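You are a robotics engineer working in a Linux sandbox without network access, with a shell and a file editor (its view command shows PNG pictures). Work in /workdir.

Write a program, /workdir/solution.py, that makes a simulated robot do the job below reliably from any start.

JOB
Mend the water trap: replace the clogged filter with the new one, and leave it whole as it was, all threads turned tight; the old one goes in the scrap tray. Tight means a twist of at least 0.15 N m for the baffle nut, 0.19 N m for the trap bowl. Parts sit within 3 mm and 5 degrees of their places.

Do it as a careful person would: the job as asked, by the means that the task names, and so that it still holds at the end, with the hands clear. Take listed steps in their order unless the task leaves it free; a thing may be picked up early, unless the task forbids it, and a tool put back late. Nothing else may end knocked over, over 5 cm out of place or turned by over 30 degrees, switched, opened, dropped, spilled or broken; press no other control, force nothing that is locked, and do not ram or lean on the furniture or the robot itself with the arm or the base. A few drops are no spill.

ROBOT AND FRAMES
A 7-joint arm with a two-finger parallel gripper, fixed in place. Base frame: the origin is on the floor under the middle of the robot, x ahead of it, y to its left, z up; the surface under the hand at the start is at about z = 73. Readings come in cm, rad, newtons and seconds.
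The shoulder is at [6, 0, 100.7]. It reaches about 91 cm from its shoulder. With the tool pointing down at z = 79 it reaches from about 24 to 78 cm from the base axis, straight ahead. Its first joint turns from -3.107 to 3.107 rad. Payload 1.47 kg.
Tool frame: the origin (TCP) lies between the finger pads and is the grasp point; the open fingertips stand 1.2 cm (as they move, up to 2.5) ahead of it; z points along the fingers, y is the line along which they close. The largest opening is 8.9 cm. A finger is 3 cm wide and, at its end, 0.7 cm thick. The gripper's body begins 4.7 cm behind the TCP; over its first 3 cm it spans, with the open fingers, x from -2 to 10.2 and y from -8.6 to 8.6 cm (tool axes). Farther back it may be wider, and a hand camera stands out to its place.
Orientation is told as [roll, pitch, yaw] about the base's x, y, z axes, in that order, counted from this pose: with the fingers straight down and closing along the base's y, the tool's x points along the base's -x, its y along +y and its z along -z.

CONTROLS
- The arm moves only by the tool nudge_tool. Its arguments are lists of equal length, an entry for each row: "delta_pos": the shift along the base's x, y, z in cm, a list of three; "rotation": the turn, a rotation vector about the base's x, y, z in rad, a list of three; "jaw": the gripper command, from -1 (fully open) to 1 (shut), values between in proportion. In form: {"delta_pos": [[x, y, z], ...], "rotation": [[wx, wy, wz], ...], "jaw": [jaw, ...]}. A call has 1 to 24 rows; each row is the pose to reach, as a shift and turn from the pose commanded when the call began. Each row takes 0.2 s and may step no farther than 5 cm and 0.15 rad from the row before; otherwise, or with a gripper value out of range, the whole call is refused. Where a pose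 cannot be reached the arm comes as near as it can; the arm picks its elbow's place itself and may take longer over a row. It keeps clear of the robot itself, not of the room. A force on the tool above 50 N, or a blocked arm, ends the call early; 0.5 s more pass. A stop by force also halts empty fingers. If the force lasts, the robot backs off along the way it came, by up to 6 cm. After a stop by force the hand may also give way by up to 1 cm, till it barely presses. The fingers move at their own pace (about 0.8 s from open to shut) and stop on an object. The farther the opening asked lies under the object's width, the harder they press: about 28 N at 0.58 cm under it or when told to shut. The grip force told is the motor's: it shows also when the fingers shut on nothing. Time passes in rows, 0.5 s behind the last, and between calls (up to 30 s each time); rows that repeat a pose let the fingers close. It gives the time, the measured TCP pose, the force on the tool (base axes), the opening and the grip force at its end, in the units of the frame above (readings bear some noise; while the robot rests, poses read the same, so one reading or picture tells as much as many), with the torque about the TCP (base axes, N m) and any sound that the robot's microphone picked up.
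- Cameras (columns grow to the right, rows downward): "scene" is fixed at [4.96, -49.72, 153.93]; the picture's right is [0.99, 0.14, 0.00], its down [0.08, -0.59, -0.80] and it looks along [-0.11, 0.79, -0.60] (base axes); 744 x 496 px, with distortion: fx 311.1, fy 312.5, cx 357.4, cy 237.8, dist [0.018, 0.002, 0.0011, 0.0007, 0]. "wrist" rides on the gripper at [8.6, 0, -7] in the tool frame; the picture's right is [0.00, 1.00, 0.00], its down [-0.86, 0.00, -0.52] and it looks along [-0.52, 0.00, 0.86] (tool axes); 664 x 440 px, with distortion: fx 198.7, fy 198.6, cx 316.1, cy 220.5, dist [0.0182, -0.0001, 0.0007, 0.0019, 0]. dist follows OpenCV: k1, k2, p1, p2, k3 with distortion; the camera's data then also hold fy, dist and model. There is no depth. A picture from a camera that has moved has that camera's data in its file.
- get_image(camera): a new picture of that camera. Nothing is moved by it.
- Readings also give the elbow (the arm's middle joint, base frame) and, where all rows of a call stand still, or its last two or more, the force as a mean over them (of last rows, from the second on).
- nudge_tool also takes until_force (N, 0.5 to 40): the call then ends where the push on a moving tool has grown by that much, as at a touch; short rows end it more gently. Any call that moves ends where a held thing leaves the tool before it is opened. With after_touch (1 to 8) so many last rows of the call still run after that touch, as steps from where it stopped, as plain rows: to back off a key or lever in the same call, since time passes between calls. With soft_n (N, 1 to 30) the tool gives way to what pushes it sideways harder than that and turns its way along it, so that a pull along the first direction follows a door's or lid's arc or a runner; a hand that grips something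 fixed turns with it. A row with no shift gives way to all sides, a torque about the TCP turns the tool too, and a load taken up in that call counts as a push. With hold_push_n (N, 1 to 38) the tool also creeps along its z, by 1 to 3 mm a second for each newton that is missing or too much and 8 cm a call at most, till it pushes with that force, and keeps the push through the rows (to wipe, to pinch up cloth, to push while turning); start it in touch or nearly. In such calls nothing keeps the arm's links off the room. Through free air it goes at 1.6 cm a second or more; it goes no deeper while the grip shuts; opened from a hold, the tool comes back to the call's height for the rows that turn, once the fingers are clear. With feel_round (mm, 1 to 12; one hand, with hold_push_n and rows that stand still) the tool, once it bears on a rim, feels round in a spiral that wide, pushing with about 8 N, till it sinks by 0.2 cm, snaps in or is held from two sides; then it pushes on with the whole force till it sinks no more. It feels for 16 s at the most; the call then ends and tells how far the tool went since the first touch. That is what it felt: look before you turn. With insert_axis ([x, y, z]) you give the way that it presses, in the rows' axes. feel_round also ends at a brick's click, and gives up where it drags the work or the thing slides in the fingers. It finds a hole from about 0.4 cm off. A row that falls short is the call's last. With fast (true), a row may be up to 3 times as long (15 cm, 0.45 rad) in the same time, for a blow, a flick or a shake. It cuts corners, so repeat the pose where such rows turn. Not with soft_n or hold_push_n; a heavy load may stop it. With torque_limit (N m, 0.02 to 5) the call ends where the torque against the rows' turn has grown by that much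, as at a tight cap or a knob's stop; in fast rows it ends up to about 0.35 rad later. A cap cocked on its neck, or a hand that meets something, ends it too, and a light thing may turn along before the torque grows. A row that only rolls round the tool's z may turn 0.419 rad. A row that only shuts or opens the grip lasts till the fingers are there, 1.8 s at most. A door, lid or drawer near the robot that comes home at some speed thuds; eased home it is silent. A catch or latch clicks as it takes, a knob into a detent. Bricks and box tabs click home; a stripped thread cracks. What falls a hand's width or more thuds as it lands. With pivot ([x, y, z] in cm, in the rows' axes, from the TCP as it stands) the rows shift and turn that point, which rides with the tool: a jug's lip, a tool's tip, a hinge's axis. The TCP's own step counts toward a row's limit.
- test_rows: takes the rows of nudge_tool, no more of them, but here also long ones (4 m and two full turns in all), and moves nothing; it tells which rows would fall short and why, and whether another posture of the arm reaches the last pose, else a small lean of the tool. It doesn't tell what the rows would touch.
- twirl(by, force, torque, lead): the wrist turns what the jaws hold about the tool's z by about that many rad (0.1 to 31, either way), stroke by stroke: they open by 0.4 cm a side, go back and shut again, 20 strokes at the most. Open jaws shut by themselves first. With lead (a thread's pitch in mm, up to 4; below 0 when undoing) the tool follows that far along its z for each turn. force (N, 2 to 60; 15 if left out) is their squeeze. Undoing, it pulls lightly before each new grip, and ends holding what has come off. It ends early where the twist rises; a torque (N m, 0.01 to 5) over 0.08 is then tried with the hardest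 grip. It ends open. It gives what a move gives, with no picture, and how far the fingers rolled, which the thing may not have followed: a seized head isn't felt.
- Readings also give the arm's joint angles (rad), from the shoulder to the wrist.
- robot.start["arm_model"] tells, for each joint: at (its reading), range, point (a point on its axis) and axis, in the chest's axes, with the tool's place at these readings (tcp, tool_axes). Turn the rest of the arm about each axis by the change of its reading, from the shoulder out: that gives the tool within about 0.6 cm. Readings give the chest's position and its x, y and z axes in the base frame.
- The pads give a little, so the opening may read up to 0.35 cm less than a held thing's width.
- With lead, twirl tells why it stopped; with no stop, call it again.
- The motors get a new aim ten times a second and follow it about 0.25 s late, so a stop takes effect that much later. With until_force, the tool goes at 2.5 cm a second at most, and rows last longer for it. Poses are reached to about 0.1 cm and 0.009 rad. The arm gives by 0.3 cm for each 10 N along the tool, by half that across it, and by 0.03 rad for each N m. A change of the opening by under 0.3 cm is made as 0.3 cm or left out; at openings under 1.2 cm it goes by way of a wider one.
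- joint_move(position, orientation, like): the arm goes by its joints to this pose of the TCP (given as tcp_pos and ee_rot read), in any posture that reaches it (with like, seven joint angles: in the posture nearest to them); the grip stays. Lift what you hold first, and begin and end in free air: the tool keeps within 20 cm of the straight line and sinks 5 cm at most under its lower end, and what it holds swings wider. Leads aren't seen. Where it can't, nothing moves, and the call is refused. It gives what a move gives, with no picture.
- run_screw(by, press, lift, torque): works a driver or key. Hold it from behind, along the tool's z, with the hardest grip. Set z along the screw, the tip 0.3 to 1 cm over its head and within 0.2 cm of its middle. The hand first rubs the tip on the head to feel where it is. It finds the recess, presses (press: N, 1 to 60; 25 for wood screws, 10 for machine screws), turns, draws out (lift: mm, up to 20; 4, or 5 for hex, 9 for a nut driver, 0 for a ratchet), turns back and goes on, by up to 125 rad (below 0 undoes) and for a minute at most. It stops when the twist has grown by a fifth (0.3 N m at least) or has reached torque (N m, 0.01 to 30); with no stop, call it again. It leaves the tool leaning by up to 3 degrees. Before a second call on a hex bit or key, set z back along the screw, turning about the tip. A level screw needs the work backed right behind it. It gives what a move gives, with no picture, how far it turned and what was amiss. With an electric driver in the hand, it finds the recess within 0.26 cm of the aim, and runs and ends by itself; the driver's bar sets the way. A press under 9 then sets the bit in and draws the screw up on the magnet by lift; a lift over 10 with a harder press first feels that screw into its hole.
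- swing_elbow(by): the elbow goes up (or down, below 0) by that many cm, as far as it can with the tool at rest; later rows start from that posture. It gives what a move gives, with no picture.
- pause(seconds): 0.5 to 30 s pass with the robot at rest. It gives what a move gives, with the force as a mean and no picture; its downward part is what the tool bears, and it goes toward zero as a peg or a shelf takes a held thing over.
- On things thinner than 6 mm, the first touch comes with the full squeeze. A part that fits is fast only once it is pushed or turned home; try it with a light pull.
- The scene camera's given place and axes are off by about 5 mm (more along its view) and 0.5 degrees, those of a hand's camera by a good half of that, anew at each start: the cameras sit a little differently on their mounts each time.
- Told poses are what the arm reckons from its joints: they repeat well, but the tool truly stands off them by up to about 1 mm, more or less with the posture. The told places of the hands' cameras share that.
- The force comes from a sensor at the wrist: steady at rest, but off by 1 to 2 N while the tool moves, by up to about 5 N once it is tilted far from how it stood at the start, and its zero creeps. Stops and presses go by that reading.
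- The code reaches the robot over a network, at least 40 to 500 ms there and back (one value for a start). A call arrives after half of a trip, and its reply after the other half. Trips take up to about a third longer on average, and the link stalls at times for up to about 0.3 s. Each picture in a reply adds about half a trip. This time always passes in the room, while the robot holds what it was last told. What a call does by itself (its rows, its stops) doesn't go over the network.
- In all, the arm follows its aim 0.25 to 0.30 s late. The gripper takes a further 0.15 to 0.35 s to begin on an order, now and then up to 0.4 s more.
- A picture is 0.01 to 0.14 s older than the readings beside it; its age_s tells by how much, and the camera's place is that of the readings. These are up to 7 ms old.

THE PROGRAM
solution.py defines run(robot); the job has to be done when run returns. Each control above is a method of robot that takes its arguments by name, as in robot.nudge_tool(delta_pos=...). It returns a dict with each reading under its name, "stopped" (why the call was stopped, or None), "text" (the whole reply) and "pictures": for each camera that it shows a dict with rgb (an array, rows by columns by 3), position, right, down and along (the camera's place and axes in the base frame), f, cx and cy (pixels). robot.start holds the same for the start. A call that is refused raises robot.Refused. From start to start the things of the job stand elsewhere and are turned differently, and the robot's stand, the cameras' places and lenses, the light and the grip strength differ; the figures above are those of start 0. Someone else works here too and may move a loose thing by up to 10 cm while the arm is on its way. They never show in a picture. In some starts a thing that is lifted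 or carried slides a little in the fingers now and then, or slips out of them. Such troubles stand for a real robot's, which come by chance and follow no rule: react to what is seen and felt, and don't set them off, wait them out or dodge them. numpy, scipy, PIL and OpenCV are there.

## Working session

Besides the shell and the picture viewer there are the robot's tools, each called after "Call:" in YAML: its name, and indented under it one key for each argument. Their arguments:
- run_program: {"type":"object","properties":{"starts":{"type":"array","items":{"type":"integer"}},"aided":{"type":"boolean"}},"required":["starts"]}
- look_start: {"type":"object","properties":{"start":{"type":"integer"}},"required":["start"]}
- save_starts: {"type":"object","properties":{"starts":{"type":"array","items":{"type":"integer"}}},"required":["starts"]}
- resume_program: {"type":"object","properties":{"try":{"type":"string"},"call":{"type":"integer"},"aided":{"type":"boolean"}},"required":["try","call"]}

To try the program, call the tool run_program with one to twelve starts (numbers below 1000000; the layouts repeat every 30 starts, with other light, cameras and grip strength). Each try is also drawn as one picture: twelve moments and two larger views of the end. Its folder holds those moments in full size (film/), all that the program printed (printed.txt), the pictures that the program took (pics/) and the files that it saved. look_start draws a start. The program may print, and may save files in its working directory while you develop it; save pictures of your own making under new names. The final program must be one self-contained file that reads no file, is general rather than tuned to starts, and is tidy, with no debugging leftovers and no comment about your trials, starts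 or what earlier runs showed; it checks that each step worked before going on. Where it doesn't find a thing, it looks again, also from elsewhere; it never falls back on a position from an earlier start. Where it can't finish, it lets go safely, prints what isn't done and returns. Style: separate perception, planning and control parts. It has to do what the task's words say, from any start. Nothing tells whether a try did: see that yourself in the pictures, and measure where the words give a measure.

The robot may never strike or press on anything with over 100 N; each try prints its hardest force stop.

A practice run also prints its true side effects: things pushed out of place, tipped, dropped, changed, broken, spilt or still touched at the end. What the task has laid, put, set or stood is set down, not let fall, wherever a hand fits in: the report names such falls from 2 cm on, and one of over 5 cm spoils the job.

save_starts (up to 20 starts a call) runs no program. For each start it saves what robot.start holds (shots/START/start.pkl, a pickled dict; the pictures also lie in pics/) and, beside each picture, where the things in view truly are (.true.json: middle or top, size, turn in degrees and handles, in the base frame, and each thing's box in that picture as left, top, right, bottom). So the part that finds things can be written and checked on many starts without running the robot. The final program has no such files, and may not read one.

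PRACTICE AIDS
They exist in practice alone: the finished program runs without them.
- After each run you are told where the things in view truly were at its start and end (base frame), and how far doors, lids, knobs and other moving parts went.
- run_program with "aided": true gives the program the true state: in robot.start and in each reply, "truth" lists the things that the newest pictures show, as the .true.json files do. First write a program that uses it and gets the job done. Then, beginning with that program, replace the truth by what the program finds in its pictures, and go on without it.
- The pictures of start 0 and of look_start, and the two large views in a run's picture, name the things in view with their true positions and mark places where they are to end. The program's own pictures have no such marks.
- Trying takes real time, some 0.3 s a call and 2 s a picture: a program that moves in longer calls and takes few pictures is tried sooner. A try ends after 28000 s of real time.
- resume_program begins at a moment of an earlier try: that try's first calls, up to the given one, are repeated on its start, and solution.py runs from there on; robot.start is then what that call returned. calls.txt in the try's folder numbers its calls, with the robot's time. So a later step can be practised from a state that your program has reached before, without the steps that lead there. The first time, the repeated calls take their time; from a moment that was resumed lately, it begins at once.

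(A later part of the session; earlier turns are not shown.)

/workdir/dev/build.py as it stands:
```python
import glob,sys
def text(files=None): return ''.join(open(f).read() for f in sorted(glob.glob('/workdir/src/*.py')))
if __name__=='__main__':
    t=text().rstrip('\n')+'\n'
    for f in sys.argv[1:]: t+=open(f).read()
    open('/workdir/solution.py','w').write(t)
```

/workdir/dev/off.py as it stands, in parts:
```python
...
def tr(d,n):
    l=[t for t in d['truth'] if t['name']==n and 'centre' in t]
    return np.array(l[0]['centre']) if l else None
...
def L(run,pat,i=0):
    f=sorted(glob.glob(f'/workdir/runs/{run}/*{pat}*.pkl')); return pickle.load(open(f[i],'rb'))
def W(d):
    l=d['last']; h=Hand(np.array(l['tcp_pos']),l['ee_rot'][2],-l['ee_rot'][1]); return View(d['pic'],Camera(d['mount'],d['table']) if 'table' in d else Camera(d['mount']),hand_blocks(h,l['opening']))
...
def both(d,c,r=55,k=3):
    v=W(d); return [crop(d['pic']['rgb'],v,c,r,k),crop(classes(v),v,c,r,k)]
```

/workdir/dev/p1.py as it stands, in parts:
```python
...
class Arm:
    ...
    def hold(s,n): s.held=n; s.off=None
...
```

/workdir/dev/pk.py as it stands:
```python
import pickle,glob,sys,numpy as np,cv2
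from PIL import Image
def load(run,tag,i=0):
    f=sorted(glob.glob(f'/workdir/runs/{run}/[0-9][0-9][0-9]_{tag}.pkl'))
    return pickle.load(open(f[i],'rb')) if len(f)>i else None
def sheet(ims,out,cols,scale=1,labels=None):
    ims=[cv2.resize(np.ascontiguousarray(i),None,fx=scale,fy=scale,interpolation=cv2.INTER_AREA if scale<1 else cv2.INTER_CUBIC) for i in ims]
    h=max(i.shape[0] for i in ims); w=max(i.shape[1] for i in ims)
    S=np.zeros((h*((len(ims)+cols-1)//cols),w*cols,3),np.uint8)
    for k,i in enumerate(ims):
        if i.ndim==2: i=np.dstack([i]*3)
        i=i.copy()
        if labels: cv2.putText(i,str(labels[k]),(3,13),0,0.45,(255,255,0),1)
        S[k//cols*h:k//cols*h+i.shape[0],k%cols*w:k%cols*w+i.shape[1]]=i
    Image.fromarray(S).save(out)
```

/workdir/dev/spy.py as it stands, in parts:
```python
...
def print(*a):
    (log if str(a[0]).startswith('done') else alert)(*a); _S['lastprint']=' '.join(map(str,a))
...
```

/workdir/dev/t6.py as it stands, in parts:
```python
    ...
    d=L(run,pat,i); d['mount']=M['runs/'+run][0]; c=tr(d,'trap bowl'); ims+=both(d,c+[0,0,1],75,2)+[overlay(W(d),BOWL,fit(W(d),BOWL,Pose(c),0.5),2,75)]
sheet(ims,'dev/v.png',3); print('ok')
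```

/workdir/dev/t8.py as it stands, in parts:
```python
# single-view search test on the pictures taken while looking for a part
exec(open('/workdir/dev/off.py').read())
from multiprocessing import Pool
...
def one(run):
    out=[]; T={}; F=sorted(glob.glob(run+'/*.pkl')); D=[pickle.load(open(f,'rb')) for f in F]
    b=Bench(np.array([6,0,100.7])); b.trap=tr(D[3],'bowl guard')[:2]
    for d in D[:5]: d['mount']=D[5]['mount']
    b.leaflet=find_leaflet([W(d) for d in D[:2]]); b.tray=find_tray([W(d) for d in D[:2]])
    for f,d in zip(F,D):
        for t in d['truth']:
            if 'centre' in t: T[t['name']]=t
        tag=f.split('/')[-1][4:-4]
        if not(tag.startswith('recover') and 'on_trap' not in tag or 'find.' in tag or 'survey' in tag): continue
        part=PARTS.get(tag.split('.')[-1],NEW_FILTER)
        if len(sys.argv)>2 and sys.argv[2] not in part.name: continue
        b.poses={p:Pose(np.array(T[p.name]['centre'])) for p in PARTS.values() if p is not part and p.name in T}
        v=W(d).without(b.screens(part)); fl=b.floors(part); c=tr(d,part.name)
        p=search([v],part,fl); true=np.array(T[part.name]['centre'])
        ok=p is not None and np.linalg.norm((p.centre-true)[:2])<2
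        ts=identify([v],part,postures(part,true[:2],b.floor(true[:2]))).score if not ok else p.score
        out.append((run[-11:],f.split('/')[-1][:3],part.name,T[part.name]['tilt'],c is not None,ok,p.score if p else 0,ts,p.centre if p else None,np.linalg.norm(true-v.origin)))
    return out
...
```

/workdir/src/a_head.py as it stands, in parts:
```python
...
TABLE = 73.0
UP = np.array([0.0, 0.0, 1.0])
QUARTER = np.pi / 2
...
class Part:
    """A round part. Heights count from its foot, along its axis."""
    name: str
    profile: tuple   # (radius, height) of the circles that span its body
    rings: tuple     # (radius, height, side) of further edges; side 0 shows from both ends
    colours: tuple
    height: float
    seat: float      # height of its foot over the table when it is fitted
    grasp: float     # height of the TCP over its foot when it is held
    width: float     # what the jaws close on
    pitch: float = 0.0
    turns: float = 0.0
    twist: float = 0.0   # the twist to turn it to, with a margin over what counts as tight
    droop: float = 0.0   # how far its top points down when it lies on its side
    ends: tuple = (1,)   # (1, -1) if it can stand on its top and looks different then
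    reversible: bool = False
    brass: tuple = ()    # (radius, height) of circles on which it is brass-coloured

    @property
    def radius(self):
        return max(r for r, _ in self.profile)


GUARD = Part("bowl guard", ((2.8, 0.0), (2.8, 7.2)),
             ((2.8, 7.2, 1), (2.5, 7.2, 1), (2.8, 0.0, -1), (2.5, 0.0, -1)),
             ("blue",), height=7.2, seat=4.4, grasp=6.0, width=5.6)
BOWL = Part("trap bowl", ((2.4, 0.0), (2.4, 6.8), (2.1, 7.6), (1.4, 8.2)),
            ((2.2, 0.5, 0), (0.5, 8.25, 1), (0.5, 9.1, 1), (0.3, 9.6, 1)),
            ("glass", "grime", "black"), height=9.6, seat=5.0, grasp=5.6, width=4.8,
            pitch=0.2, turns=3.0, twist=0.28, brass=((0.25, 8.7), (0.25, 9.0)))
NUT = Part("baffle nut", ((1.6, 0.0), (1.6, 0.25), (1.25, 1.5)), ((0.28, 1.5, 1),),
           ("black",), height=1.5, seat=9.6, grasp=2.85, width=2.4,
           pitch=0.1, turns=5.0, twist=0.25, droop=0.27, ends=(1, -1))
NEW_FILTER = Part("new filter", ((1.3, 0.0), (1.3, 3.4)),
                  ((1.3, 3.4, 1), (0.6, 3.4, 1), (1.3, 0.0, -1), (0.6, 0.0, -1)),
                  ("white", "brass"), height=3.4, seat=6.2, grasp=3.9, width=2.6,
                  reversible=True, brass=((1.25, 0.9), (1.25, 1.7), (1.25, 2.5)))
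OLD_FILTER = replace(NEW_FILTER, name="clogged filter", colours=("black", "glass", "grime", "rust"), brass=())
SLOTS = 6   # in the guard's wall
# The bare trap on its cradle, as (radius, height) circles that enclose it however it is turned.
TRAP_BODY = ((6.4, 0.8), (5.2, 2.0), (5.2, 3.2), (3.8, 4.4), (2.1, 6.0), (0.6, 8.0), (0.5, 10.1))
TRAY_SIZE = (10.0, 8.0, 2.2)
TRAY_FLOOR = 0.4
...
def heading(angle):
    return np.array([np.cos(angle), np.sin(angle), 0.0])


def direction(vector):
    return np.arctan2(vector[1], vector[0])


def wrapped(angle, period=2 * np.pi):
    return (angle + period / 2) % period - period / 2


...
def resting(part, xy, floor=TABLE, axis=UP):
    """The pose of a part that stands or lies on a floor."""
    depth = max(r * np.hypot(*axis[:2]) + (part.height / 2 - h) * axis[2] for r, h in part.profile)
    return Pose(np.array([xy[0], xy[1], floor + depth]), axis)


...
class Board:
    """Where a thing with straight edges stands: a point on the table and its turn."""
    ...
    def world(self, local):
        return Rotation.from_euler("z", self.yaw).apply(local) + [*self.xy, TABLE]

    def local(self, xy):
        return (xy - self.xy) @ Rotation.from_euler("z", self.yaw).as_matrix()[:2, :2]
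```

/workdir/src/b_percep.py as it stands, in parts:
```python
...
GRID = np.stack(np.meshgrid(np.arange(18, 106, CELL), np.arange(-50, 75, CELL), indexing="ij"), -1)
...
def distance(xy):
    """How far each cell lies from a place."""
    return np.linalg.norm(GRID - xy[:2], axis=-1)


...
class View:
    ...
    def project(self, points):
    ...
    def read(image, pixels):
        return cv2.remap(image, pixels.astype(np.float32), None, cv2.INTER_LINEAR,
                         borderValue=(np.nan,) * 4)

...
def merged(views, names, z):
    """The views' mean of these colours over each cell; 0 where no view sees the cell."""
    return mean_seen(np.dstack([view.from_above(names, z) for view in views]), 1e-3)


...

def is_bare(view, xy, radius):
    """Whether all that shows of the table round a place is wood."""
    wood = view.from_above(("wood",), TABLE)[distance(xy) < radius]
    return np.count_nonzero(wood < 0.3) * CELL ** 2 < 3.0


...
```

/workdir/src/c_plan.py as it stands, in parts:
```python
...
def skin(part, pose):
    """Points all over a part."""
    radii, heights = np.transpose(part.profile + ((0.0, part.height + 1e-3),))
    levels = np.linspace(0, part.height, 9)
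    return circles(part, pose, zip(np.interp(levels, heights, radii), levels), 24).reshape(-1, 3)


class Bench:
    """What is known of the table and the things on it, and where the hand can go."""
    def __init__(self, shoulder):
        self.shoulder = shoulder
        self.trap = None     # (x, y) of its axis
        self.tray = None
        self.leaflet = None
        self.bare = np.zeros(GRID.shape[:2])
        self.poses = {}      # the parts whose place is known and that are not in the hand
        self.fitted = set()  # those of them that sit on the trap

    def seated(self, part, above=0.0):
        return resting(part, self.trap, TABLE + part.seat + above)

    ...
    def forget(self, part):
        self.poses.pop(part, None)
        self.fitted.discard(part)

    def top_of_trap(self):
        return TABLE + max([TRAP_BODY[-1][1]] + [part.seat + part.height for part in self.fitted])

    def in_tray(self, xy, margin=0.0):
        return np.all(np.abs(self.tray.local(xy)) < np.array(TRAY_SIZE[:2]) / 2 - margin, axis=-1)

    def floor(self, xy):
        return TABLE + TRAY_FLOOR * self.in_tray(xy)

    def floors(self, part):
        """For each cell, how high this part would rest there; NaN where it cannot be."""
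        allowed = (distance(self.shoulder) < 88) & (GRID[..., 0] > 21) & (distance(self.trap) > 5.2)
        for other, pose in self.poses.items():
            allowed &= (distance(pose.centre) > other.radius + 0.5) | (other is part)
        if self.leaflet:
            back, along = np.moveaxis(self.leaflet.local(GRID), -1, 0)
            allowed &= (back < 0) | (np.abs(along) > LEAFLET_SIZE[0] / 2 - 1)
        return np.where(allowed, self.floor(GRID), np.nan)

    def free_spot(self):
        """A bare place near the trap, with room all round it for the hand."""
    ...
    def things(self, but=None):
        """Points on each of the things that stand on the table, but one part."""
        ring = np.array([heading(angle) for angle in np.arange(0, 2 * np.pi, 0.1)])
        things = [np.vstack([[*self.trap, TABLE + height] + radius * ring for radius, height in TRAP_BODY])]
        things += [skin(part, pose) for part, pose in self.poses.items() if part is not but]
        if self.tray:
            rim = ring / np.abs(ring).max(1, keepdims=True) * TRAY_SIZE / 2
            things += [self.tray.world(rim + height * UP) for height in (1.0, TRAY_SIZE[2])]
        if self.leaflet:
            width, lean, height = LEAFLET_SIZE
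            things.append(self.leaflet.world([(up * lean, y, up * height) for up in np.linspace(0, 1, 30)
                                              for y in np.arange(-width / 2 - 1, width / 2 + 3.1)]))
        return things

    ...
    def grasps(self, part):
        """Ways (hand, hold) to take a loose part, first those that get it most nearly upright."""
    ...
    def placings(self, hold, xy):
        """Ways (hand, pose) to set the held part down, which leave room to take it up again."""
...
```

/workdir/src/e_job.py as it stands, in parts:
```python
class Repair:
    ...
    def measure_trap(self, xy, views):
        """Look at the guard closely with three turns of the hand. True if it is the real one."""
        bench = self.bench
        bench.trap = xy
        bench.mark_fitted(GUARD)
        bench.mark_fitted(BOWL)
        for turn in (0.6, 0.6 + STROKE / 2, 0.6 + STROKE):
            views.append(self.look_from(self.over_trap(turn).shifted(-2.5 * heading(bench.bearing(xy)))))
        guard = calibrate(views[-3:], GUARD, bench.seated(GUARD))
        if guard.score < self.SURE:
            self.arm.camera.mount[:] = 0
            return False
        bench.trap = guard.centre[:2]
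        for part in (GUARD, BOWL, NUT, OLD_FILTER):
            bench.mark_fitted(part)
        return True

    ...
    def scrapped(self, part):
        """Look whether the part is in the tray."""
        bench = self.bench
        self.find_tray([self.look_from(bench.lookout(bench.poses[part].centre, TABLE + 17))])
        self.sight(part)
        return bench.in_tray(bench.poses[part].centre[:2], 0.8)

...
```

```bash
cd /workdir; grep -H -E "## slide|slipped|left the tool" runs/01[348]*/log.txt runs/02[01]*/log.txt 2>/dev/null | grep -v "^runs/02.*slipped" | cut -c6-170 | awk '{k=$1; c[k]++; if(c[k]<=2) print}' | grep -v "^020_start\(60\|63\|66\|67\|72\|79\|82\|85\|89\)" | head -50; echo; sed -n '/= find None.*0.75\]/,$p' runs/021_start97/log.txt | grep "##" | cut -c1-200 | head; grep "##" runs/021_start97/log.txt | tail -14 | cut -c1-200
```

```text
014_start30/log.txt:  55.9      32 nudge 6  [67.0, 10.0, 87.27] [0.002, -1.412] F [0.2, 0.2, -0.1] M 0.01 o 0.07 q7 -1.688 in row 3: the held thing left the tool; th
014_start30/log.txt:  55.9 ## slide bowl guard [-4.88 10.83 -8.04] tilt 180 tcp [67.0, 10.0, 87.27]
014_start36/log.txt:  43.9 ## slide bowl guard [ 0.04  0.09 -0.57] tilt 0 tcp [68.78, 5.15, 85.18]
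014_start36/log.txt:  45.2 ## slide bowl guard [ 0.03  0.01 -1.3 ] tilt 0 tcp [68.8, 5.18, 86.58]
014_start55/log.txt: 794.8      474 nudge 3  [64.05, 20.06, 86.95] [-0.002, -1.238] F [-0.5, -0.1, 4.8] M 0.0 o 5.16 q7 -1.606 in row 1: the held thing left the tool
018_start30/log.txt: 489.6 ## slide baffle nut [ 0.36 -0.06 -0.03] tilt 0 tcp [68.51, 25.11, 85.94]
018_start36/log.txt: 863.9      495 nudge 2  [68.7, 5.09, 88.06] [-0.002, -0.269] F [0.1, -0.3, -1.1] M 0.01 o 4.6 q7 -2.606 in row 2: the held thing left the tool; 
018_start37/log.txt: 448.9 ## slide new filter [ 0.38 -0.    0.18] tilt 1 tcp [68.95, 20.3, 82.96]
018_start37/log.txt: 474.3 ## slide baffle nut [ 0.07 -0.03 -0.28] tilt 0 tcp [68.88, 20.05, 86.18]
018_start42/log.txt: 817.2      480 nudge 2  [68.89, 20.01, 88.03] [0.0, -0.047] F [0.0, -0.1, 0.5] M 0.01 o 4.72 q7 -2.601 in row 2: the held thing left the tool; t
018_start43/log.txt: 832.0      475 nudge 2  [68.77, 4.91, 87.56] [0.002, -0.278] F [-0.7, 0.3, -0.6] M 0.02 o 5.88 q7 -2.658 in row 2: the held thing left the tool;
018_start59/log.txt: 938.3      515 nudge 2  [69.03, -5.03, 88.28] [-0.002, -0.428] F [0.2, -0.1, -0.1] M 0.01 o 5.01 q7 -2.634 in row 2: the held thing left the too
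020_start73/log.txt:  88.9 ## slide bowl guard [-0.02  0.02 -0.28] tilt 0 tcp [69.22, 4.91, 84.68]
020_start73/log.txt: 102.9 ## slide bowl guard [-0.04 -0.02 -0.36] tilt 1 tcp [69.23, 4.98, 88.54]
020_start73/log.txt:1042.6      619 nudge 3  [68.9, 4.92, 91.56] [-0.001, -0.271] F [0.9, -0.3, 0.6] M -0.01 o 5.01 q7 -2.688 in row 3: the held thing left the tool;
021_start61/log.txt: 367.7 ## slide baffle nut [-11.41 -18.8   -9.99] tilt 0 tcp [53.49, 39.45, 85.85]
021_start61/log.txt: 710.3 ## slide trap bowl [-35.29 -30.66 -15.16] tilt 90 tcp [68.99, 24.97, 91.46]
021_start62/log.txt: 177.6 ## slide trap bowl [ -5.18  -5.7  -13.9 ] tilt 90 tcp [41.53, 10.5, 90.15]
021_start62/log.txt: 372.3 ## slide baffle nut [ -9.84  21.64 -10.14] tilt 180 tcp [44.99, 3.46, 85.85]
021_start64/log.txt: 338.4 ## slide baffle nut [ -6.05   8.9  -10.44] tilt 0 tcp [46.48, 6.96, 86.32]
021_start64/log.txt: 377.7 ## slide clogged filter [  6.57 -10.32 -11.61] tilt 90 tcp [49.01, 22.38, 88.04]
021_start65/log.txt: 190.9 ## slide trap bowl [-10.4   20.28  -6.06] tilt 0 tcp [51.49, 10.53, 90.23]
021_start65/log.txt: 465.9 ## slide clogged filter [  1.02   6.42 -11.54] tilt 90 tcp [55.49, 25.43, 87.97]
021_start68/log.txt: 350.7 ## slide clogged filter [  5.87   0.56 -11.19] tilt 0 tcp [50.45, 21.84, 88.06]
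021_start69/log.txt: 886.8      536 nudge 2  [63.73, 29.81, 87.13] [0.0, 0.127] F [-0.1, -0.3, 0.4] M -0.01 o 5.08 q7 -2.588 in row 2: the held thing left the tool; 
021_start70/log.txt: 192.4 ## slide trap bowl [ -2.76  -4.27 -13.84] tilt 91 tcp [50.05, 43.01, 90.19]
021_start70/log.txt: 492.3 ## slide baffle nut [-16.77 -13.06 -11.39] tilt 103 tcp [63.99, 29.93, 87.71]
021_start70/log.txt:1089.0      567 nudge 2  [63.84, 29.91, 87.42] [0.002, 0.124] F [-0.2, 1.3, -1.1] M 0.0 o 4.99 q7 -2.559 in row 2: the held thing left the tool; 
021_start71/log.txt:  62.1      34 nudge 3  [57.51, 7.04, 88.89] [0.003, -1.438] F [0.1, 0.2, 0.1] M 0.0 o 4.22 q7 -1.625 in row 3: the held thing left the tool; the
021_start71/log.txt:  62.1 ## slide bowl guard [-5.86 -3.18 -9.81] tilt 96 tcp [57.51, 7.04, 88.89]
021_start74/log.txt: 167.9 ## slide trap bowl [ -1.26  -9.88 -14.39] tilt 90 tcp [61.54, 17.48, 90.62]
021_start74/log.txt: 375.6 ## slide clogged filter [  2.04   7.57 -11.75] tilt 90 tcp [57.89, 3.84, 88.02]
021_start97/log.txt: 535.5 ## slide baffle nut [ -7.02  17.9  -11.38] tilt 103 tcp [68.98, 19.91, 87.71]
021_start97/log.txt: 867.9 ## slide trap bowl [-44.35 -24.62 -53.54] tilt 163 tcp [68.86, 20.09, 91.47]

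 535.5 ## slide baffle nut [ -7.02  17.9  -11.38] tilt 103 tcp [68.98, 19.91, 87.71]
 535.5 ## DROP baffle nut at [68.98, 19.91, 87.71] None
 538.3 ## trouble: the baffle nut slipped out of the fingers
 648.0 ## MOVED baffle nut [55.0, 38.1, 74.1] -> [55.1, 38.0, 73.7] tilt 0 tcp [56.27, 36.87, 75.73] ['put_down']
 867.9 ## slide trap bowl [-44.35 -24.62 -53.54] tilt 163 tcp [68.86, 20.09, 91.47]
 867.9 ## DROP trap bowl at [68.86, 20.09, 91.47] None
 870.1 ## slide trap bowl [ 12.4    6.27 -34.76] tilt 90 tcp [68.86, 20.05, 91.51]
 871.2 ## slide trap bowl [ 0.98 -0.12 -0.  ] tilt 90 tcp [68.86, 20.05, 91.51]
 871.2 ## trouble: the trap bowl slipped out of the fingers
 918.4 ## trouble: the trap bowl is nowhere to be seen
 965.8 ## trouble: the trap bowl is nowhere to be seen
1012.8 ## trouble: the trap bowl is nowhere to be seen
1060.3 ## trouble: the trap bowl is nowhere to be seen
1060.3 ## stopped: giving up on the trap bowl. Not done: fit the trap bowl; fit the bowl guard; check the scrap tray
```

```bash
cd /workdir; sed -n '/slipped out/,$p' runs/021_start62/log.txt | sed -n '/nut slipped/,$p' | grep -E "=|>|##|short" | cut -c1-200 | head -50; grep -B8 -A3 "## slide bowl guard" runs/021_start71/log.txt | cut -c1-220 | head -30
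```

```text
 374.9 ## trouble: the baffle nut slipped out of the fingers
 374.9 > recover.bafflenut call 204
 380.5 >> sight_on_trap.bafflenut call 207
 383.4    = sight_on_trap Pose(centre=array([64.03, 25.04, 83.55]), axis=array([0., 0., 1.]), score=0.06236193738127285, spin=0.0)
 386.6 >> find.bafflenut call 211
 393.3    = find None [65.68 15.17 73.75] [-0. -0. -1.] 1.05 err [-0.02 -0.03  0.05]
 393.3 > park.bafflenut call 215
 393.3 > scrap.cloggedfilter call 215
 393.3 >> get.cloggedfilter call 215
 393.3 >>> take_off.cloggedfilter call 215
 393.3 >>>> sight_on_trap.cloggedfilter call 215
 396.4    = sight_on_trap Pose(centre=array([64.03, 25.04, 80.88]), axis=array([0., 0., 1.]), score=0.7809130267030353, spin=0.0)
 404.7 >>>> lift_off call 221
 410.9 >> find_tray call 224
 410.9    = Board(xy=array([46.5, 25. ]), yaw=np.float64(1.6), score=np.float64(0.8343473554289741)) {'name': 'scrap tray', 'centre': [46.2, 25.0, 74.1], 'size': [10.0, 8.0, 2.2], 'yaw': -90.0, 'tilt'
 410.9 >> put_down call 224
 419.9 >>> sight.cloggedfilter call 229
 419.9    = sight True [46.6  25.07 75.1 ] [0. 0. 1.] 1.18 err [0.1  0.07 0.  ]
 419.9 >> scrapped.cloggedfilter call 230
 422.3 >>> find_tray call 232
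 422.3    = Board(xy=array([46., 25.]), yaw=np.float64(1.6), score=np.float64(0.733436466277219)) {'name': 'scrap tray', 'centre': [46.2, 25.0, 74.1], 'size': [10.0, 8.0, 2.2], 'yaw': -90.0, 'tilt': 0
 422.3 >>> sight.cloggedfilter call 232
 422.3    = sight True [46.6  25.04 75.1 ] [0. 0. 1.] 1.07 err [0.1  0.04 0.  ]
 422.3    = scrapped True
 422.3 > refit.newfilter call 233
 422.3 >> get.newfilter call 233
 422.3 >>> pick_up.newfilter call 233
 426.6 >>>> sight.newfilter call 236
 426.6    = sight True [53.92 28.93 74.7 ] [0. 0. 1.] 1.29 err [0.12 0.03 0.  ]
 428.2 >>>> sight.newfilter call 238
 428.2    = sight True [53.89 28.96 74.7 ] [0. 0. 1.] 0.98 err [0.09 0.06 0.  ]
 432.6 >> lower_onto_trap.newfilter call 241
 445.8 >> sight_on_trap.newfilter call 247
 445.8    = sight_on_trap Pose(centre=array([64.03, 25.04, 80.95]), axis=array([0., 0., 1.]), score=0.91748273527034, spin=0.0)
 445.8 > refit.bafflenut call 248
 445.8 >> get.bafflenut call 248
 445.8 >>> pick_up.bafflenut call 248
 450.8 >>>> sight.bafflenut call 251
 450.8    = sight True [65.67 15.1  73.75] [-0. -0. -1.] 0.58 err [-0.03 -0.1   0.05]
 452.5 >>>> sight.bafflenut call 253
 452.5    = sight True [65.69 15.12 73.75] [-0. -0. -1.] 0.54 err [-0.01 -0.08  0.05]
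 457.4 >>> put_aside call 257
 457.4 ## trouble: there is no room for the hand
 457.4 > recover.bafflenut call 257
 457.4 >> empty_hand call 257
 457.4 >>> put_aside call 257
 457.4 ## trouble: there is no room for the hand
 457.4 > recover.bafflenut call 257
 457.4 >> empty_hand call 257
 457.4 >>> put_aside call 257
  51.6      28 nudge 3  [63.98, 20.07, 83.4] [-0.002, -1.244] F [-1.37, 0.28, -14.27] M -0.07 o 5.47 q7 -1.641  
  52.8      29 nudge 3  [64.2, 20.07, 84.92] [0.002, -1.245] F [-7.38, -2.01, 1.16] M -0.05 o 5.47 q7 -1.641  ['heard: pop']
  52.8    = work_loose True
  57.6      30 nudge 21 {'until_force': 4} [64.16, 20.07, 94.92] [0.002, -1.243] F [-0.1, 0.4, -0.9] M 0.0 o 5.47 q7 -1.621  
  58.7      31 nudge 2  [64.04, 20.05, 95.4] [0.002, -1.243] F [0.0, 0.5, -1.0] M 0.0 o 5.47 q7 -1.62  
  58.7 >> put_aside call 31
  60.8      33 nudge 6  [57.47, 6.98, 92.61] [-0.009, -1.431] F [-0.1, -0.2, -1.1] M 0.01 o 5.47 q7 -1.611  
  62.1      34 nudge 3  [57.51, 7.04, 88.89] [0.003, -1.438] F [0.1, 0.2, 0.1] M 0.0 o 4.22 q7 -1.625 in row 3: the held thing left the tool; the commande ['heard: thud']
  62.1 ## slide bowl guard [-5.86 -3.18 -9.81] tilt 96 tcp [57.51, 7.04, 88.89]
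  62.1 ## trouble: the bowl guard slipped out of the fingers
  62.1 > recover.bowlguard call 34
  64.3      35 nudge 2  [57.52, 7.03, 88.89] [0.003, -1.44] F [0.16, 0.05, 0.43] M 0.01 o 7.14 q7 -1.625  
```

```bash
cd /workdir; ls runs/021_start64 | grep -n "recover.clog" | head -12; cat > dev/v6.py <<'EOF'
exec(open('/workdir/dev/off.py').read())
ims=[]
for s,pat,i,n in ((64,'recover.clog',1,'clogged filter'),(64,'recover.clog',2,'clogged filter'),(64,'recover.clog',3,'clogged filter'),(65,'recover.cloggedfilter-find',0,'clogged filter'),(68,'recover.cloggedfilter-find',0,'clogged filter'),(71,'recover.cloggedfilter-find',0,'clogged filter'),(62,'pick_up.bafflenut',0,'baffle nut'),(62,'pick_up.bafflenut',1,'baffle nut'),(70,'recover.bafflenut-find',-1,'baffle nut'),(70,'recover.trapbowl-find',-1,'trap bowl')):
    d=L(f'021_start{s}',pat,i); c=tr(d,n)
    if c is None: continue
    a=both(d,c,80,2)
    cv2.putText(a[0],f'{s} {i}',(3,13),0,0.5,(0,0,0),1); ims+=a
sheet(ims,'dev/v.png',4)
EOF
python3 dev/v6.py
```

```text
20:020_recover.cloggedfilter-sight_on_trap.cloggedfilter.pkl
21:021_recover.cloggedfilter.pkl
22:022_recover.cloggedfilter-find.cloggedfilter.pkl
23:023_recover.cloggedfilter-find.cloggedfilter.pkl
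24:024_recover.cloggedfilter-find.cloggedfilter.pkl
25:025_recover.cloggedfilter-find.cloggedfilter.pkl
26:026_recover.cloggedfilter-find.cloggedfilter.pkl
27:027_recover.cloggedfilter-find.cloggedfilter.pkl
28:028_recover.cloggedfilter-find.cloggedfilter.pkl
29:029_recover.cloggedfilter-find.cloggedfilter.pkl
30:030_recover.cloggedfilter-sight_on_trap.cloggedfilter.pkl
31:031_recover.cloggedfilter.pkl
```

View /workdir/dev/v.png

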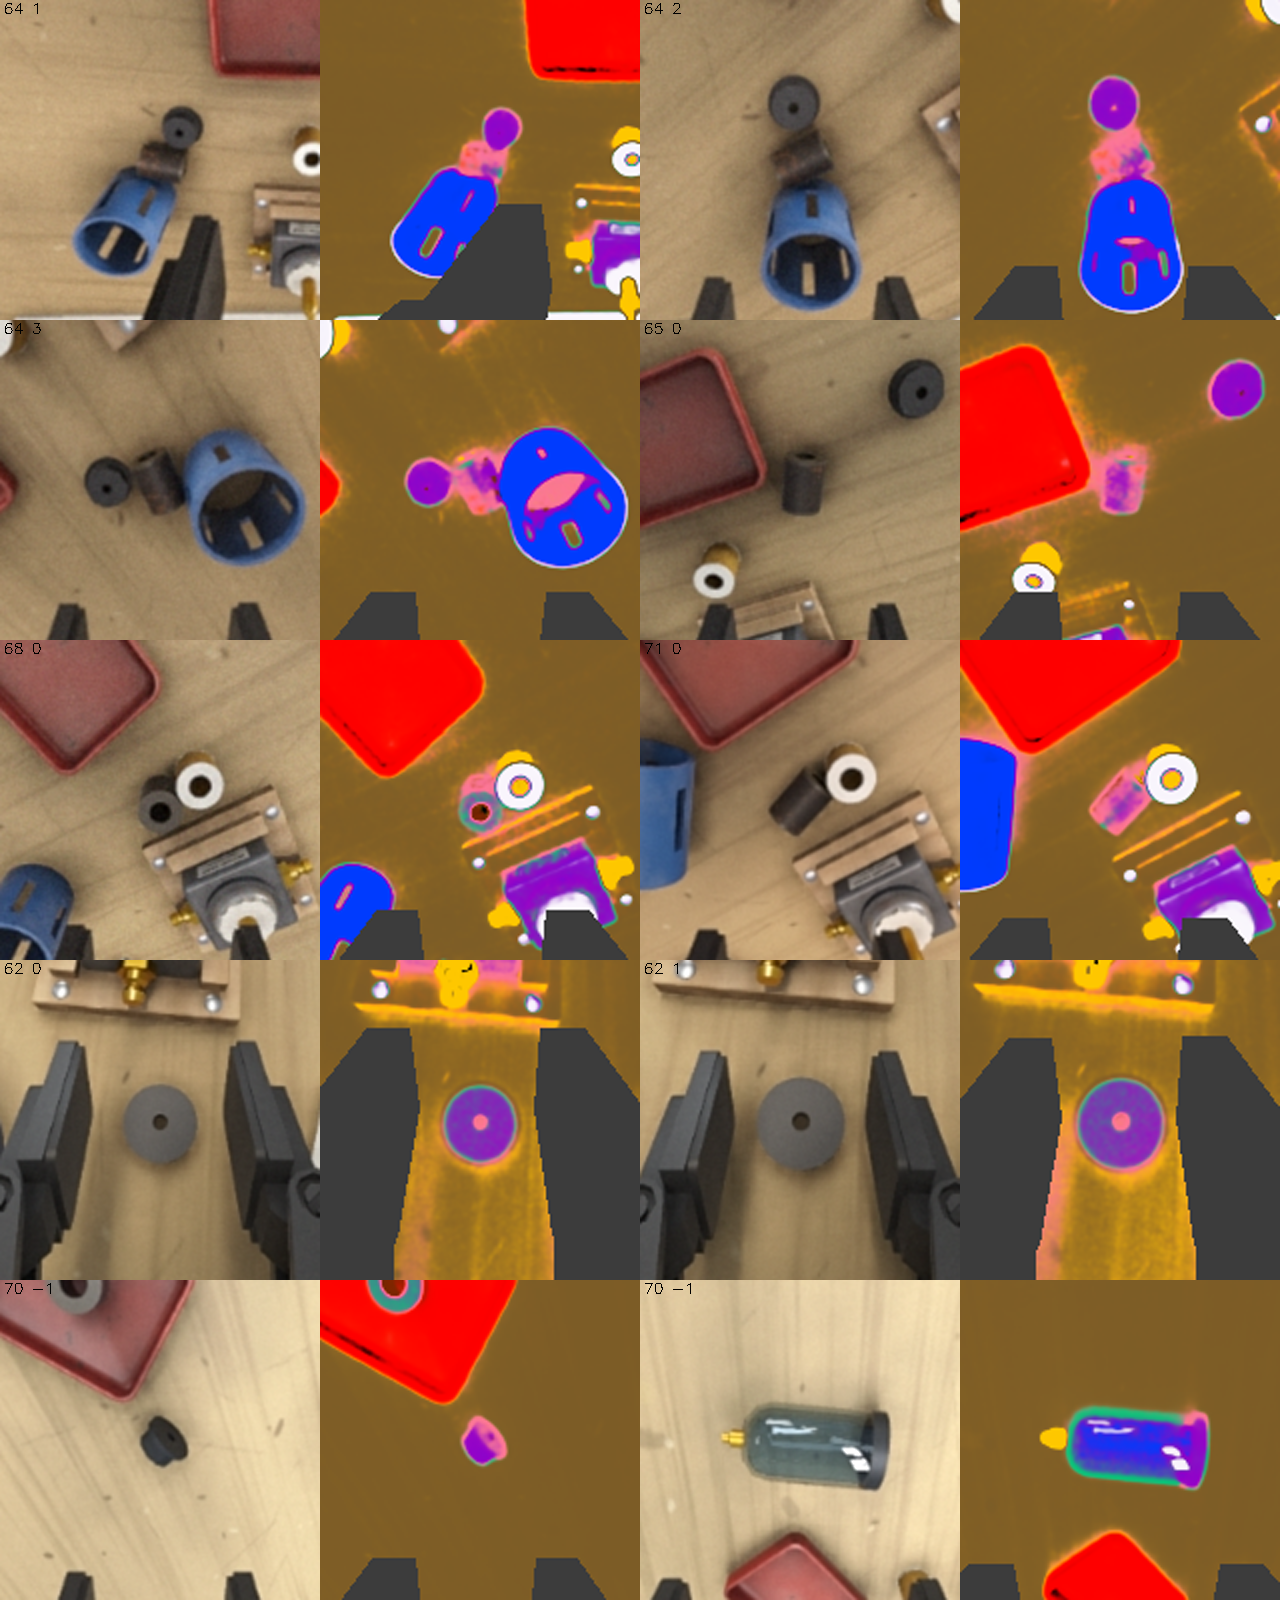

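```bash
cd /workdir; cat > dev/v7.py <<'EOF'
exec(open('/workdir/dev/off.py').read())
ims=[]
for s,pat,i,xy in ((68,'recover.cloggedfilter-find',0,(64,25)),(62,'pick_up.bafflenut',0,(64,25)),(68,'sight_on_trap.clogg',1,(64,25))):
  d=L(f'021_start{s}',pat,i); v=W(d)
  for z in (0.8,2.4,4.4):
    t=np.arange(-7,7,1/30); X,Y=np.meshgrid(t,t,indexing='ij'); P=np.dstack([xy[0]-X,xy[1]-Y,np.full(X.shape,73+z)])
    im=cv2.remap(d['pic']['rgb'],v.project(P).astype(np.float32),None,cv2.INTER_CUBIC)
    for k in range(15):
        for j in range(15): cv2.circle(im,(k*30,j*30),2 if 7 in(k,j) else 1,(0,255,0),-1)
    cv2.putText(im,f'z {z}',(3,13),0,0.5,(255,255,255),1); ims.append(im)
sheet(ims,'dev/v.png',3)
EOF
python3 dev/v7.py
```

```text
(no output)
```

View /workdir/dev/v.png

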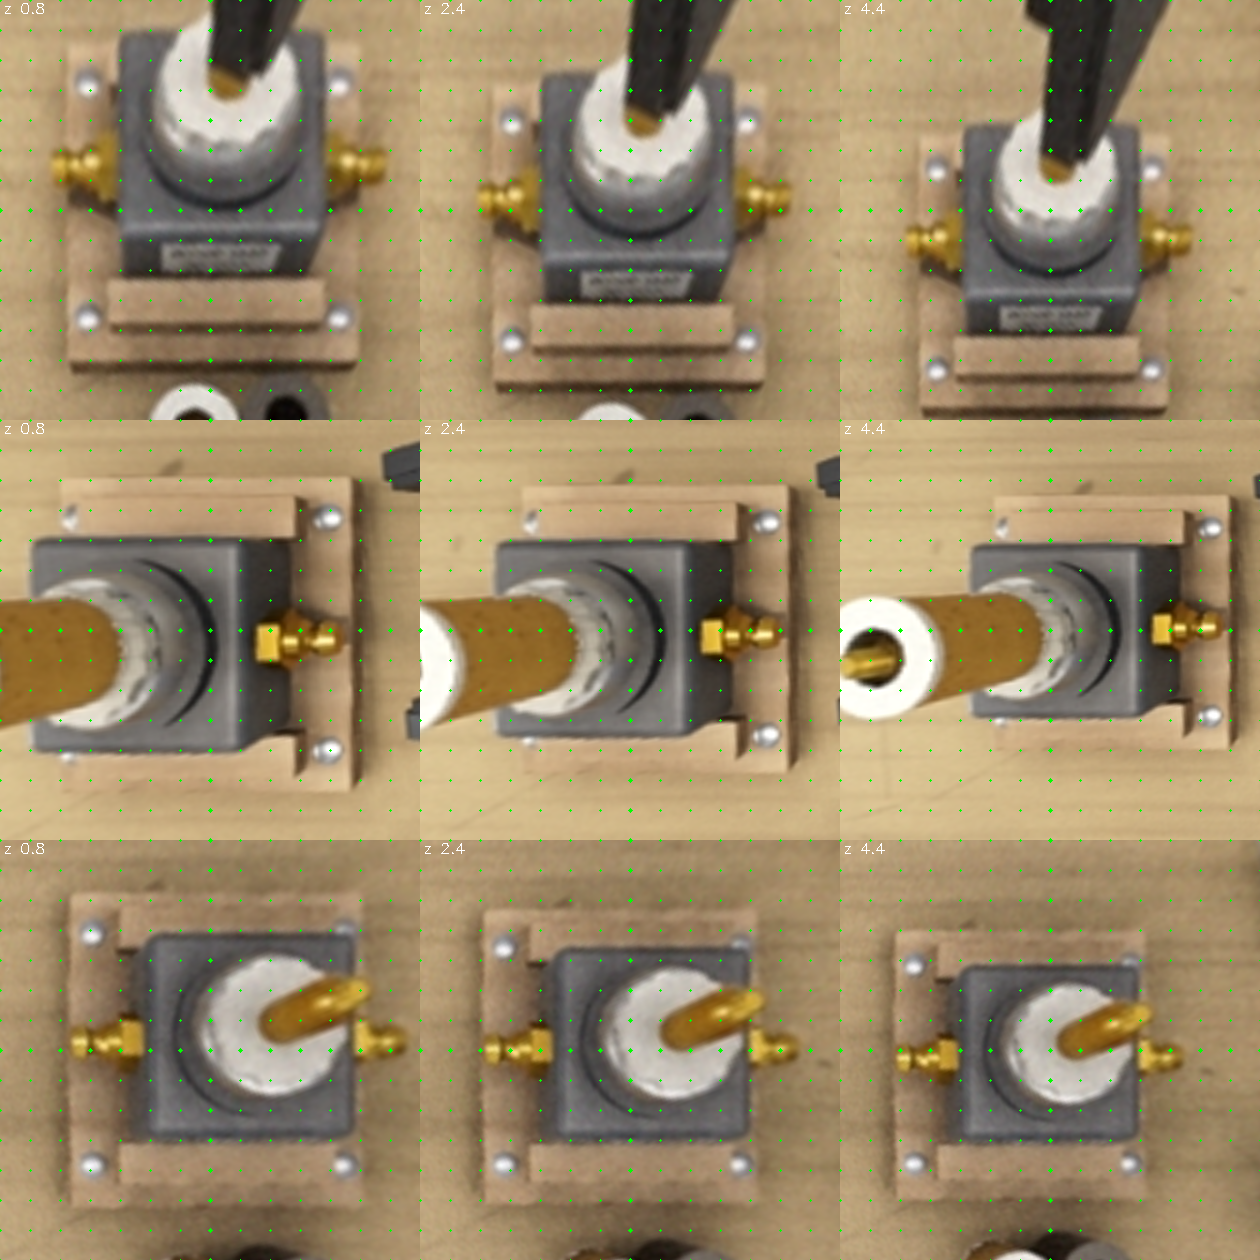

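```bash
cd /workdir; python3 - <<'EOF'
p='src/a_head.py'; s=open(p).read()
a=s.index("# The bare trap on its cradle"); b=s.index("TRAY_SIZE =")
s=s[:a]+'''# The bare trap as blocks (depth, width, height): cradle, rails, ports, body, collar and stem.
TRAP_BLOCKS = ((10.2, 9.6, 1.0), (8.4, 7.2, 2.0), (1.4, 10.4, 3.4), (5.8, 5.8, 4.4), (4.0, 4.0, 6.0),
               (1.0, 1.0, 8.0), (1.0, 1.0, 10.1))
'''+s[b:]
s=s.replace('''        return (xy - self.xy) @ Rotation.from_euler("z", self.yaw).as_matrix()[:2, :2]
''','''        return (xy - self.xy) @ Rotation.from_euler("z", self.yaw).as_matrix()[:2, :2]

    def covers(self, size, xy, margin=0.0):
        return np.all(np.abs(self.local(xy)) < np.divide(size[:2], 2) + margin, axis=-1)

    def rim(self, size):
        """Points round the top of a block of this size."""
        ring = np.array([heading(angle) for angle in np.arange(0, 2 * np.pi, 0.06)])
        return self.world((ring / np.abs(ring).max(1, keepdims=True) / 2 + UP) * size)
''')
open(p,'w').write(s)
p='src/b_percep.py'; s=open(p).read()
s=s.replace('''def is_bare(''','''def find_cradle(views, xy):
    """The trap's cradle, whose turn shows by the brass ports on its two sides."""
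    ports = merged(views, ("brass",), TABLE + 2.9) ** 3 * (np.abs(distance(xy) - 4.2) < 0.9)
    round_ = direction(np.moveaxis(GRID - xy, -1, 0))
    return Board(xy, np.angle(np.sum(ports * np.exp(2j * round_))) / 2 - QUARTER)


def is_bare(''')
open(p,'w').write(s)
p='src/c_plan.py'; s=open(p).read()
s=s.replace('''        self.trap = None     # (x, y) of its axis
''','''        self.cradle = None
''')
s=s.replace('''    def seated(self, part, above=0.0):''','''    @property
    def trap(self):
        """The place of the trap's axis."""
        return self.cradle.xy

    def seated(self, part, above=0.0):''')
s=s.replace("max([TRAP_BODY[-1][1]] +","max([TRAP_BLOCKS[-1][2]] +")
s=s.replace('''    def in_tray(self, xy, margin=0.0):
        return np.all(np.abs(self.tray.local(xy)) < np.array(TRAY_SIZE[:2]) / 2 - margin, axis=-1)

    def floor(self, xy):
        return TABLE + TRAY_FLOOR * self.in_tray(xy)
''','''    def floor(self, xy):
        return TABLE + TRAY_FLOOR * self.tray.covers(TRAY_SIZE, xy)
''')
s=s.replace("(GRID[..., 0] > 21) & (distance(self.trap) > 5.2)","(GRID[..., 0] > 21)\n        allowed &= ~self.cradle.covers(TRAP_BLOCKS[0], GRID, 0.5)")
a=s.index("        ring = np.array([heading(angle) for angle in np.arange(0, 2 * np.pi, 0.1)])"); b=s.index("        if self.leaflet:\n            width")
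s=s[:a]+'''        things = [np.vstack([self.cradle.rim(block) for block in TRAP_BLOCKS])]
        things += [skin(part, pose) for part, pose in self.poses.items() if part is not but]
        if self.tray:
            things += [self.tray.rim(TRAY_SIZE), self.tray.rim(TRAY_SIZE) - 1.2 * UP]
'''+s[b:]
open(p,'w').write(s)
p='src/e_job.py'; s=open(p).read()
s=s.replace("        bench.trap = xy\n","        bench.cradle = Board(xy, 0.0)\n")
s=s.replace("        bench.trap = guard.centre[:2]\n","        bench.cradle = find_cradle(views, guard.centre[:2])\n")
s=s.replace("bench.in_tray(bench.poses[part].centre[:2], 0.8)","bench.tray.covers(TRAY_SIZE, bench.poses[part].centre[:2], -0.8)")
open(p,'w').write(s)
p='dev/t8.py'; s=open(p).read()
s=s.replace("b.trap=tr(D[3],'bowl guard')[:2]","b.cradle=Board(tr(D[3],'bowl guard')[:2],0)")
open(p,'w').write(s)
EOF
cat > dev/t9.py <<'EOF'
exec(open('/workdir/dev/off.py').read())
s=''
for run in sorted(glob.glob('runs/02*')):
    F=sorted(glob.glob(run+'/*.pkl'))[:6]; D=[pickle.load(open(f,'rb')) for f in F]
    for d in D: d['mount']=D[5]['mount']
    s+=' %.0f'%np.degrees(wrapped(find_cradle([W(d) for d in D[:5]],tr(D[3],'bowl guard')[:2]).yaw,np.pi))
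print('cradle turn',s)
def ly(a,part=None): return heading(np.radians(a))
def mk(trap,tray,parts):
    b=Bench(np.array([6,0,100.7])); b.cradle=Board(np.array(trap,float),0); b.tray=Board(np.array(tray[:2]),np.radians(tray[2])); b.bare=np.full(GRID.shape[:2],20.)
    b.poses={p:resting(p,xy,b.floor(np.array(xy)),ax) for p,xy,ax in parts}; return b
C={68:mk((64,25),(46.6,21.4,-167),[(NEW_FILTER,(55.8,25.8),UP),(OLD_FILTER,(56.2,23),UP),(NUT,(45.1,7),UP),(BOWL,(53.1,40),UP),(GUARD,(59.1,11),UP)]),
71:mk((64,20),(46.2,20.1,-90),[(NEW_FILTER,(55.1,21.6),UP),(OLD_FILTER,(55.4,18.2),ly(108)),(GUARD,(50.6,10),ly(-43))]),
65:mk((69,25),(51.1,25,-90),[(NEW_FILTER,(59.7,24.2),UP),(OLD_FILTER,(56,31.9),ly(-24)),(NUT,(53.1,39.9),UP)]),
64:mk((64,25),(45.1,21.9,93),[(NEW_FILTER,(54.5,24.5),UP),(OLD_FILTER,(56.9,12.9),ly(80)),(NUT,(54,14.4),UP),(GUARD,(60.7,10.6),UP)]),
62:mk((64,25),(46.2,25,-90),[(NUT,(65.7,15.2),-UP),(BOWL,(34.7,13.9),ly(16)),(GUARD,(56,12.9),UP)])}
C[62].leaflet=Board(np.array([68,-2.5]),-0.26)
if __name__=='__main__':
  for k,b in C.items():
    print(k,{p.name:len(b.grasps(p)) for p in b.poses})
  b=C[62]; h,hold=b.grasps(NUT)[0]; b.forget(NUT); print(h,hold.tilt,hold.least_lean); s=b.free_spot(); print(s,len(b.placings(hold,s)))
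EOF
python3 dev/t9.py; grep "= find" runs/021_start{65,71}/log.txt | cut -c1-140 | tail -8; grep -A12 "pick_up.bafflenut" runs/021_start62/log.txt | cut -c1-150
```

```text
cradle turn  2 -2 -0 -1 -1 -1 -0 0 1 -1 1 0 1 -1 1 0 0 -1 1 1
68 {'new filter': 107, 'clogged filter': 86, 'baffle nut': 447, 'trap bowl': 410, 'bowl guard': 447}
71 {'new filter': 163, 'clogged filter': 49, 'bowl guard': 26}
65 {'new filter': 417, 'clogged filter': 0, 'baffle nut': 410}
64 {'new filter': 408, 'clogged filter': 0, 'baffle nut': 107, 'bowl guard': 441}
62 {'baffle nut': 560, 'trap bowl': 26, 'bowl guard': 450}
Hand(xyz=array([65.77, 14.45, 76.13]), yaw=np.float64(-4.620159268349794), tilt=0.6200000000000001) -2.521592653589793 1.5707963267948966
[55.  36.5] 2
runs/021_start65/log.txt: 544.9    = find None [56.02 32.02 74.3 ] [-0.92  0.39  0.  ] 0.52 err [0.02 0.12 0.1 ]
runs/021_start65/log.txt: 572.6    = find None [56.01 32.05 74.3 ] [-0.91  0.41  0.  ] 0.55 err [0.01 0.15 0.1 ]
runs/021_start71/log.txt:  31.2    = find None [55.08 21.51 74.7 ] [0. 0. 1.] 1.08 err [ 0.08 -0.09  0.  ]
runs/021_start71/log.txt:  78.5    = find None [53.56 13.21 75.8 ] [-0.68  0.73  0.  ] 1.07 err [0.06 0.11 0.  ]
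runs/021_start71/log.txt: 407.1    = find None [55.44 18.14 74.3 ] [-0.28  0.96  0.  ] 1.02 err [ 0.04 -0.06  0.1 ]
runs/021_start71/log.txt: 430.9    = find None [55.4  18.18 74.3 ] [-0.26  0.97  0.  ] 1.01 err [ 0.   -0.02  0.1 ]
runs/021_start71/log.txt: 454.8    = find None [55.44 18.17 74.3 ] [-0.26  0.97  0.  ] 1.02 err [ 0.04 -0.03  0.1 ]
runs/021_start71/log.txt: 478.8    = find None [55.42 18.18 74.3 ] [-0.24  0.97  0.  ] 1.0 err [ 0.02 -0.02  0.1 ]
 445.8 >>> pick_up.bafflenut call 248
 447.2      249 nudge 2  [64.05, 25.07, 91.4] [0.002, -1.166] F [0.34, -0.08, 0.26] M -0.01 o 4.15 q7 -1.389  
 450.8      251 nudge 10  [65.72, 14.09, 81.48] [0.955, -1.477] F [1.2, 0.0, 0.3] M 0.17 o 4.15 q7 -1.95  
 450.8 >>>> sight.bafflenut call 251
 450.8    = sight True [65.67 15.1  73.75] [-0. -0. -1.] 0.58 err [-0.03 -0.1   0.05]
 452.5      253 nudge 3  [65.77, 14.01, 78.47] [0.944, -1.476] F [0.9, 0.2, 0.3] M 0.14 o 4.15 q7 -1.974  
 452.5 >>>> sight.bafflenut call 253
 452.5    = sight True [65.69 15.12 73.75] [-0. -0. -1.] 0.54 err [-0.01 -0.08  0.05]
 454.9      255 nudge 6 {'until_force': 6} [65.8, 14.14, 75.89] [0.953, -1.477] F [0.9, 0.0, 0.2] M 0.15 o 4.15 q7 -2.0  
 456.0      256 nudge 2  [65.81, 14.02, 75.91] [0.953, -1.477] F [1.0, 0.0, 0.3] M 0.15 o 4.15 q7 -2.002  
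 457.4      257 nudge 2  [65.81, 14.03, 75.91] [0.953, -1.477] F [1.03, 0.07, 0.35] M 0.14 o 3.13 q7 -2.002  
 457.4 >>> put_aside call 257
 457.4 ## trouble: there is no room for the hand
```

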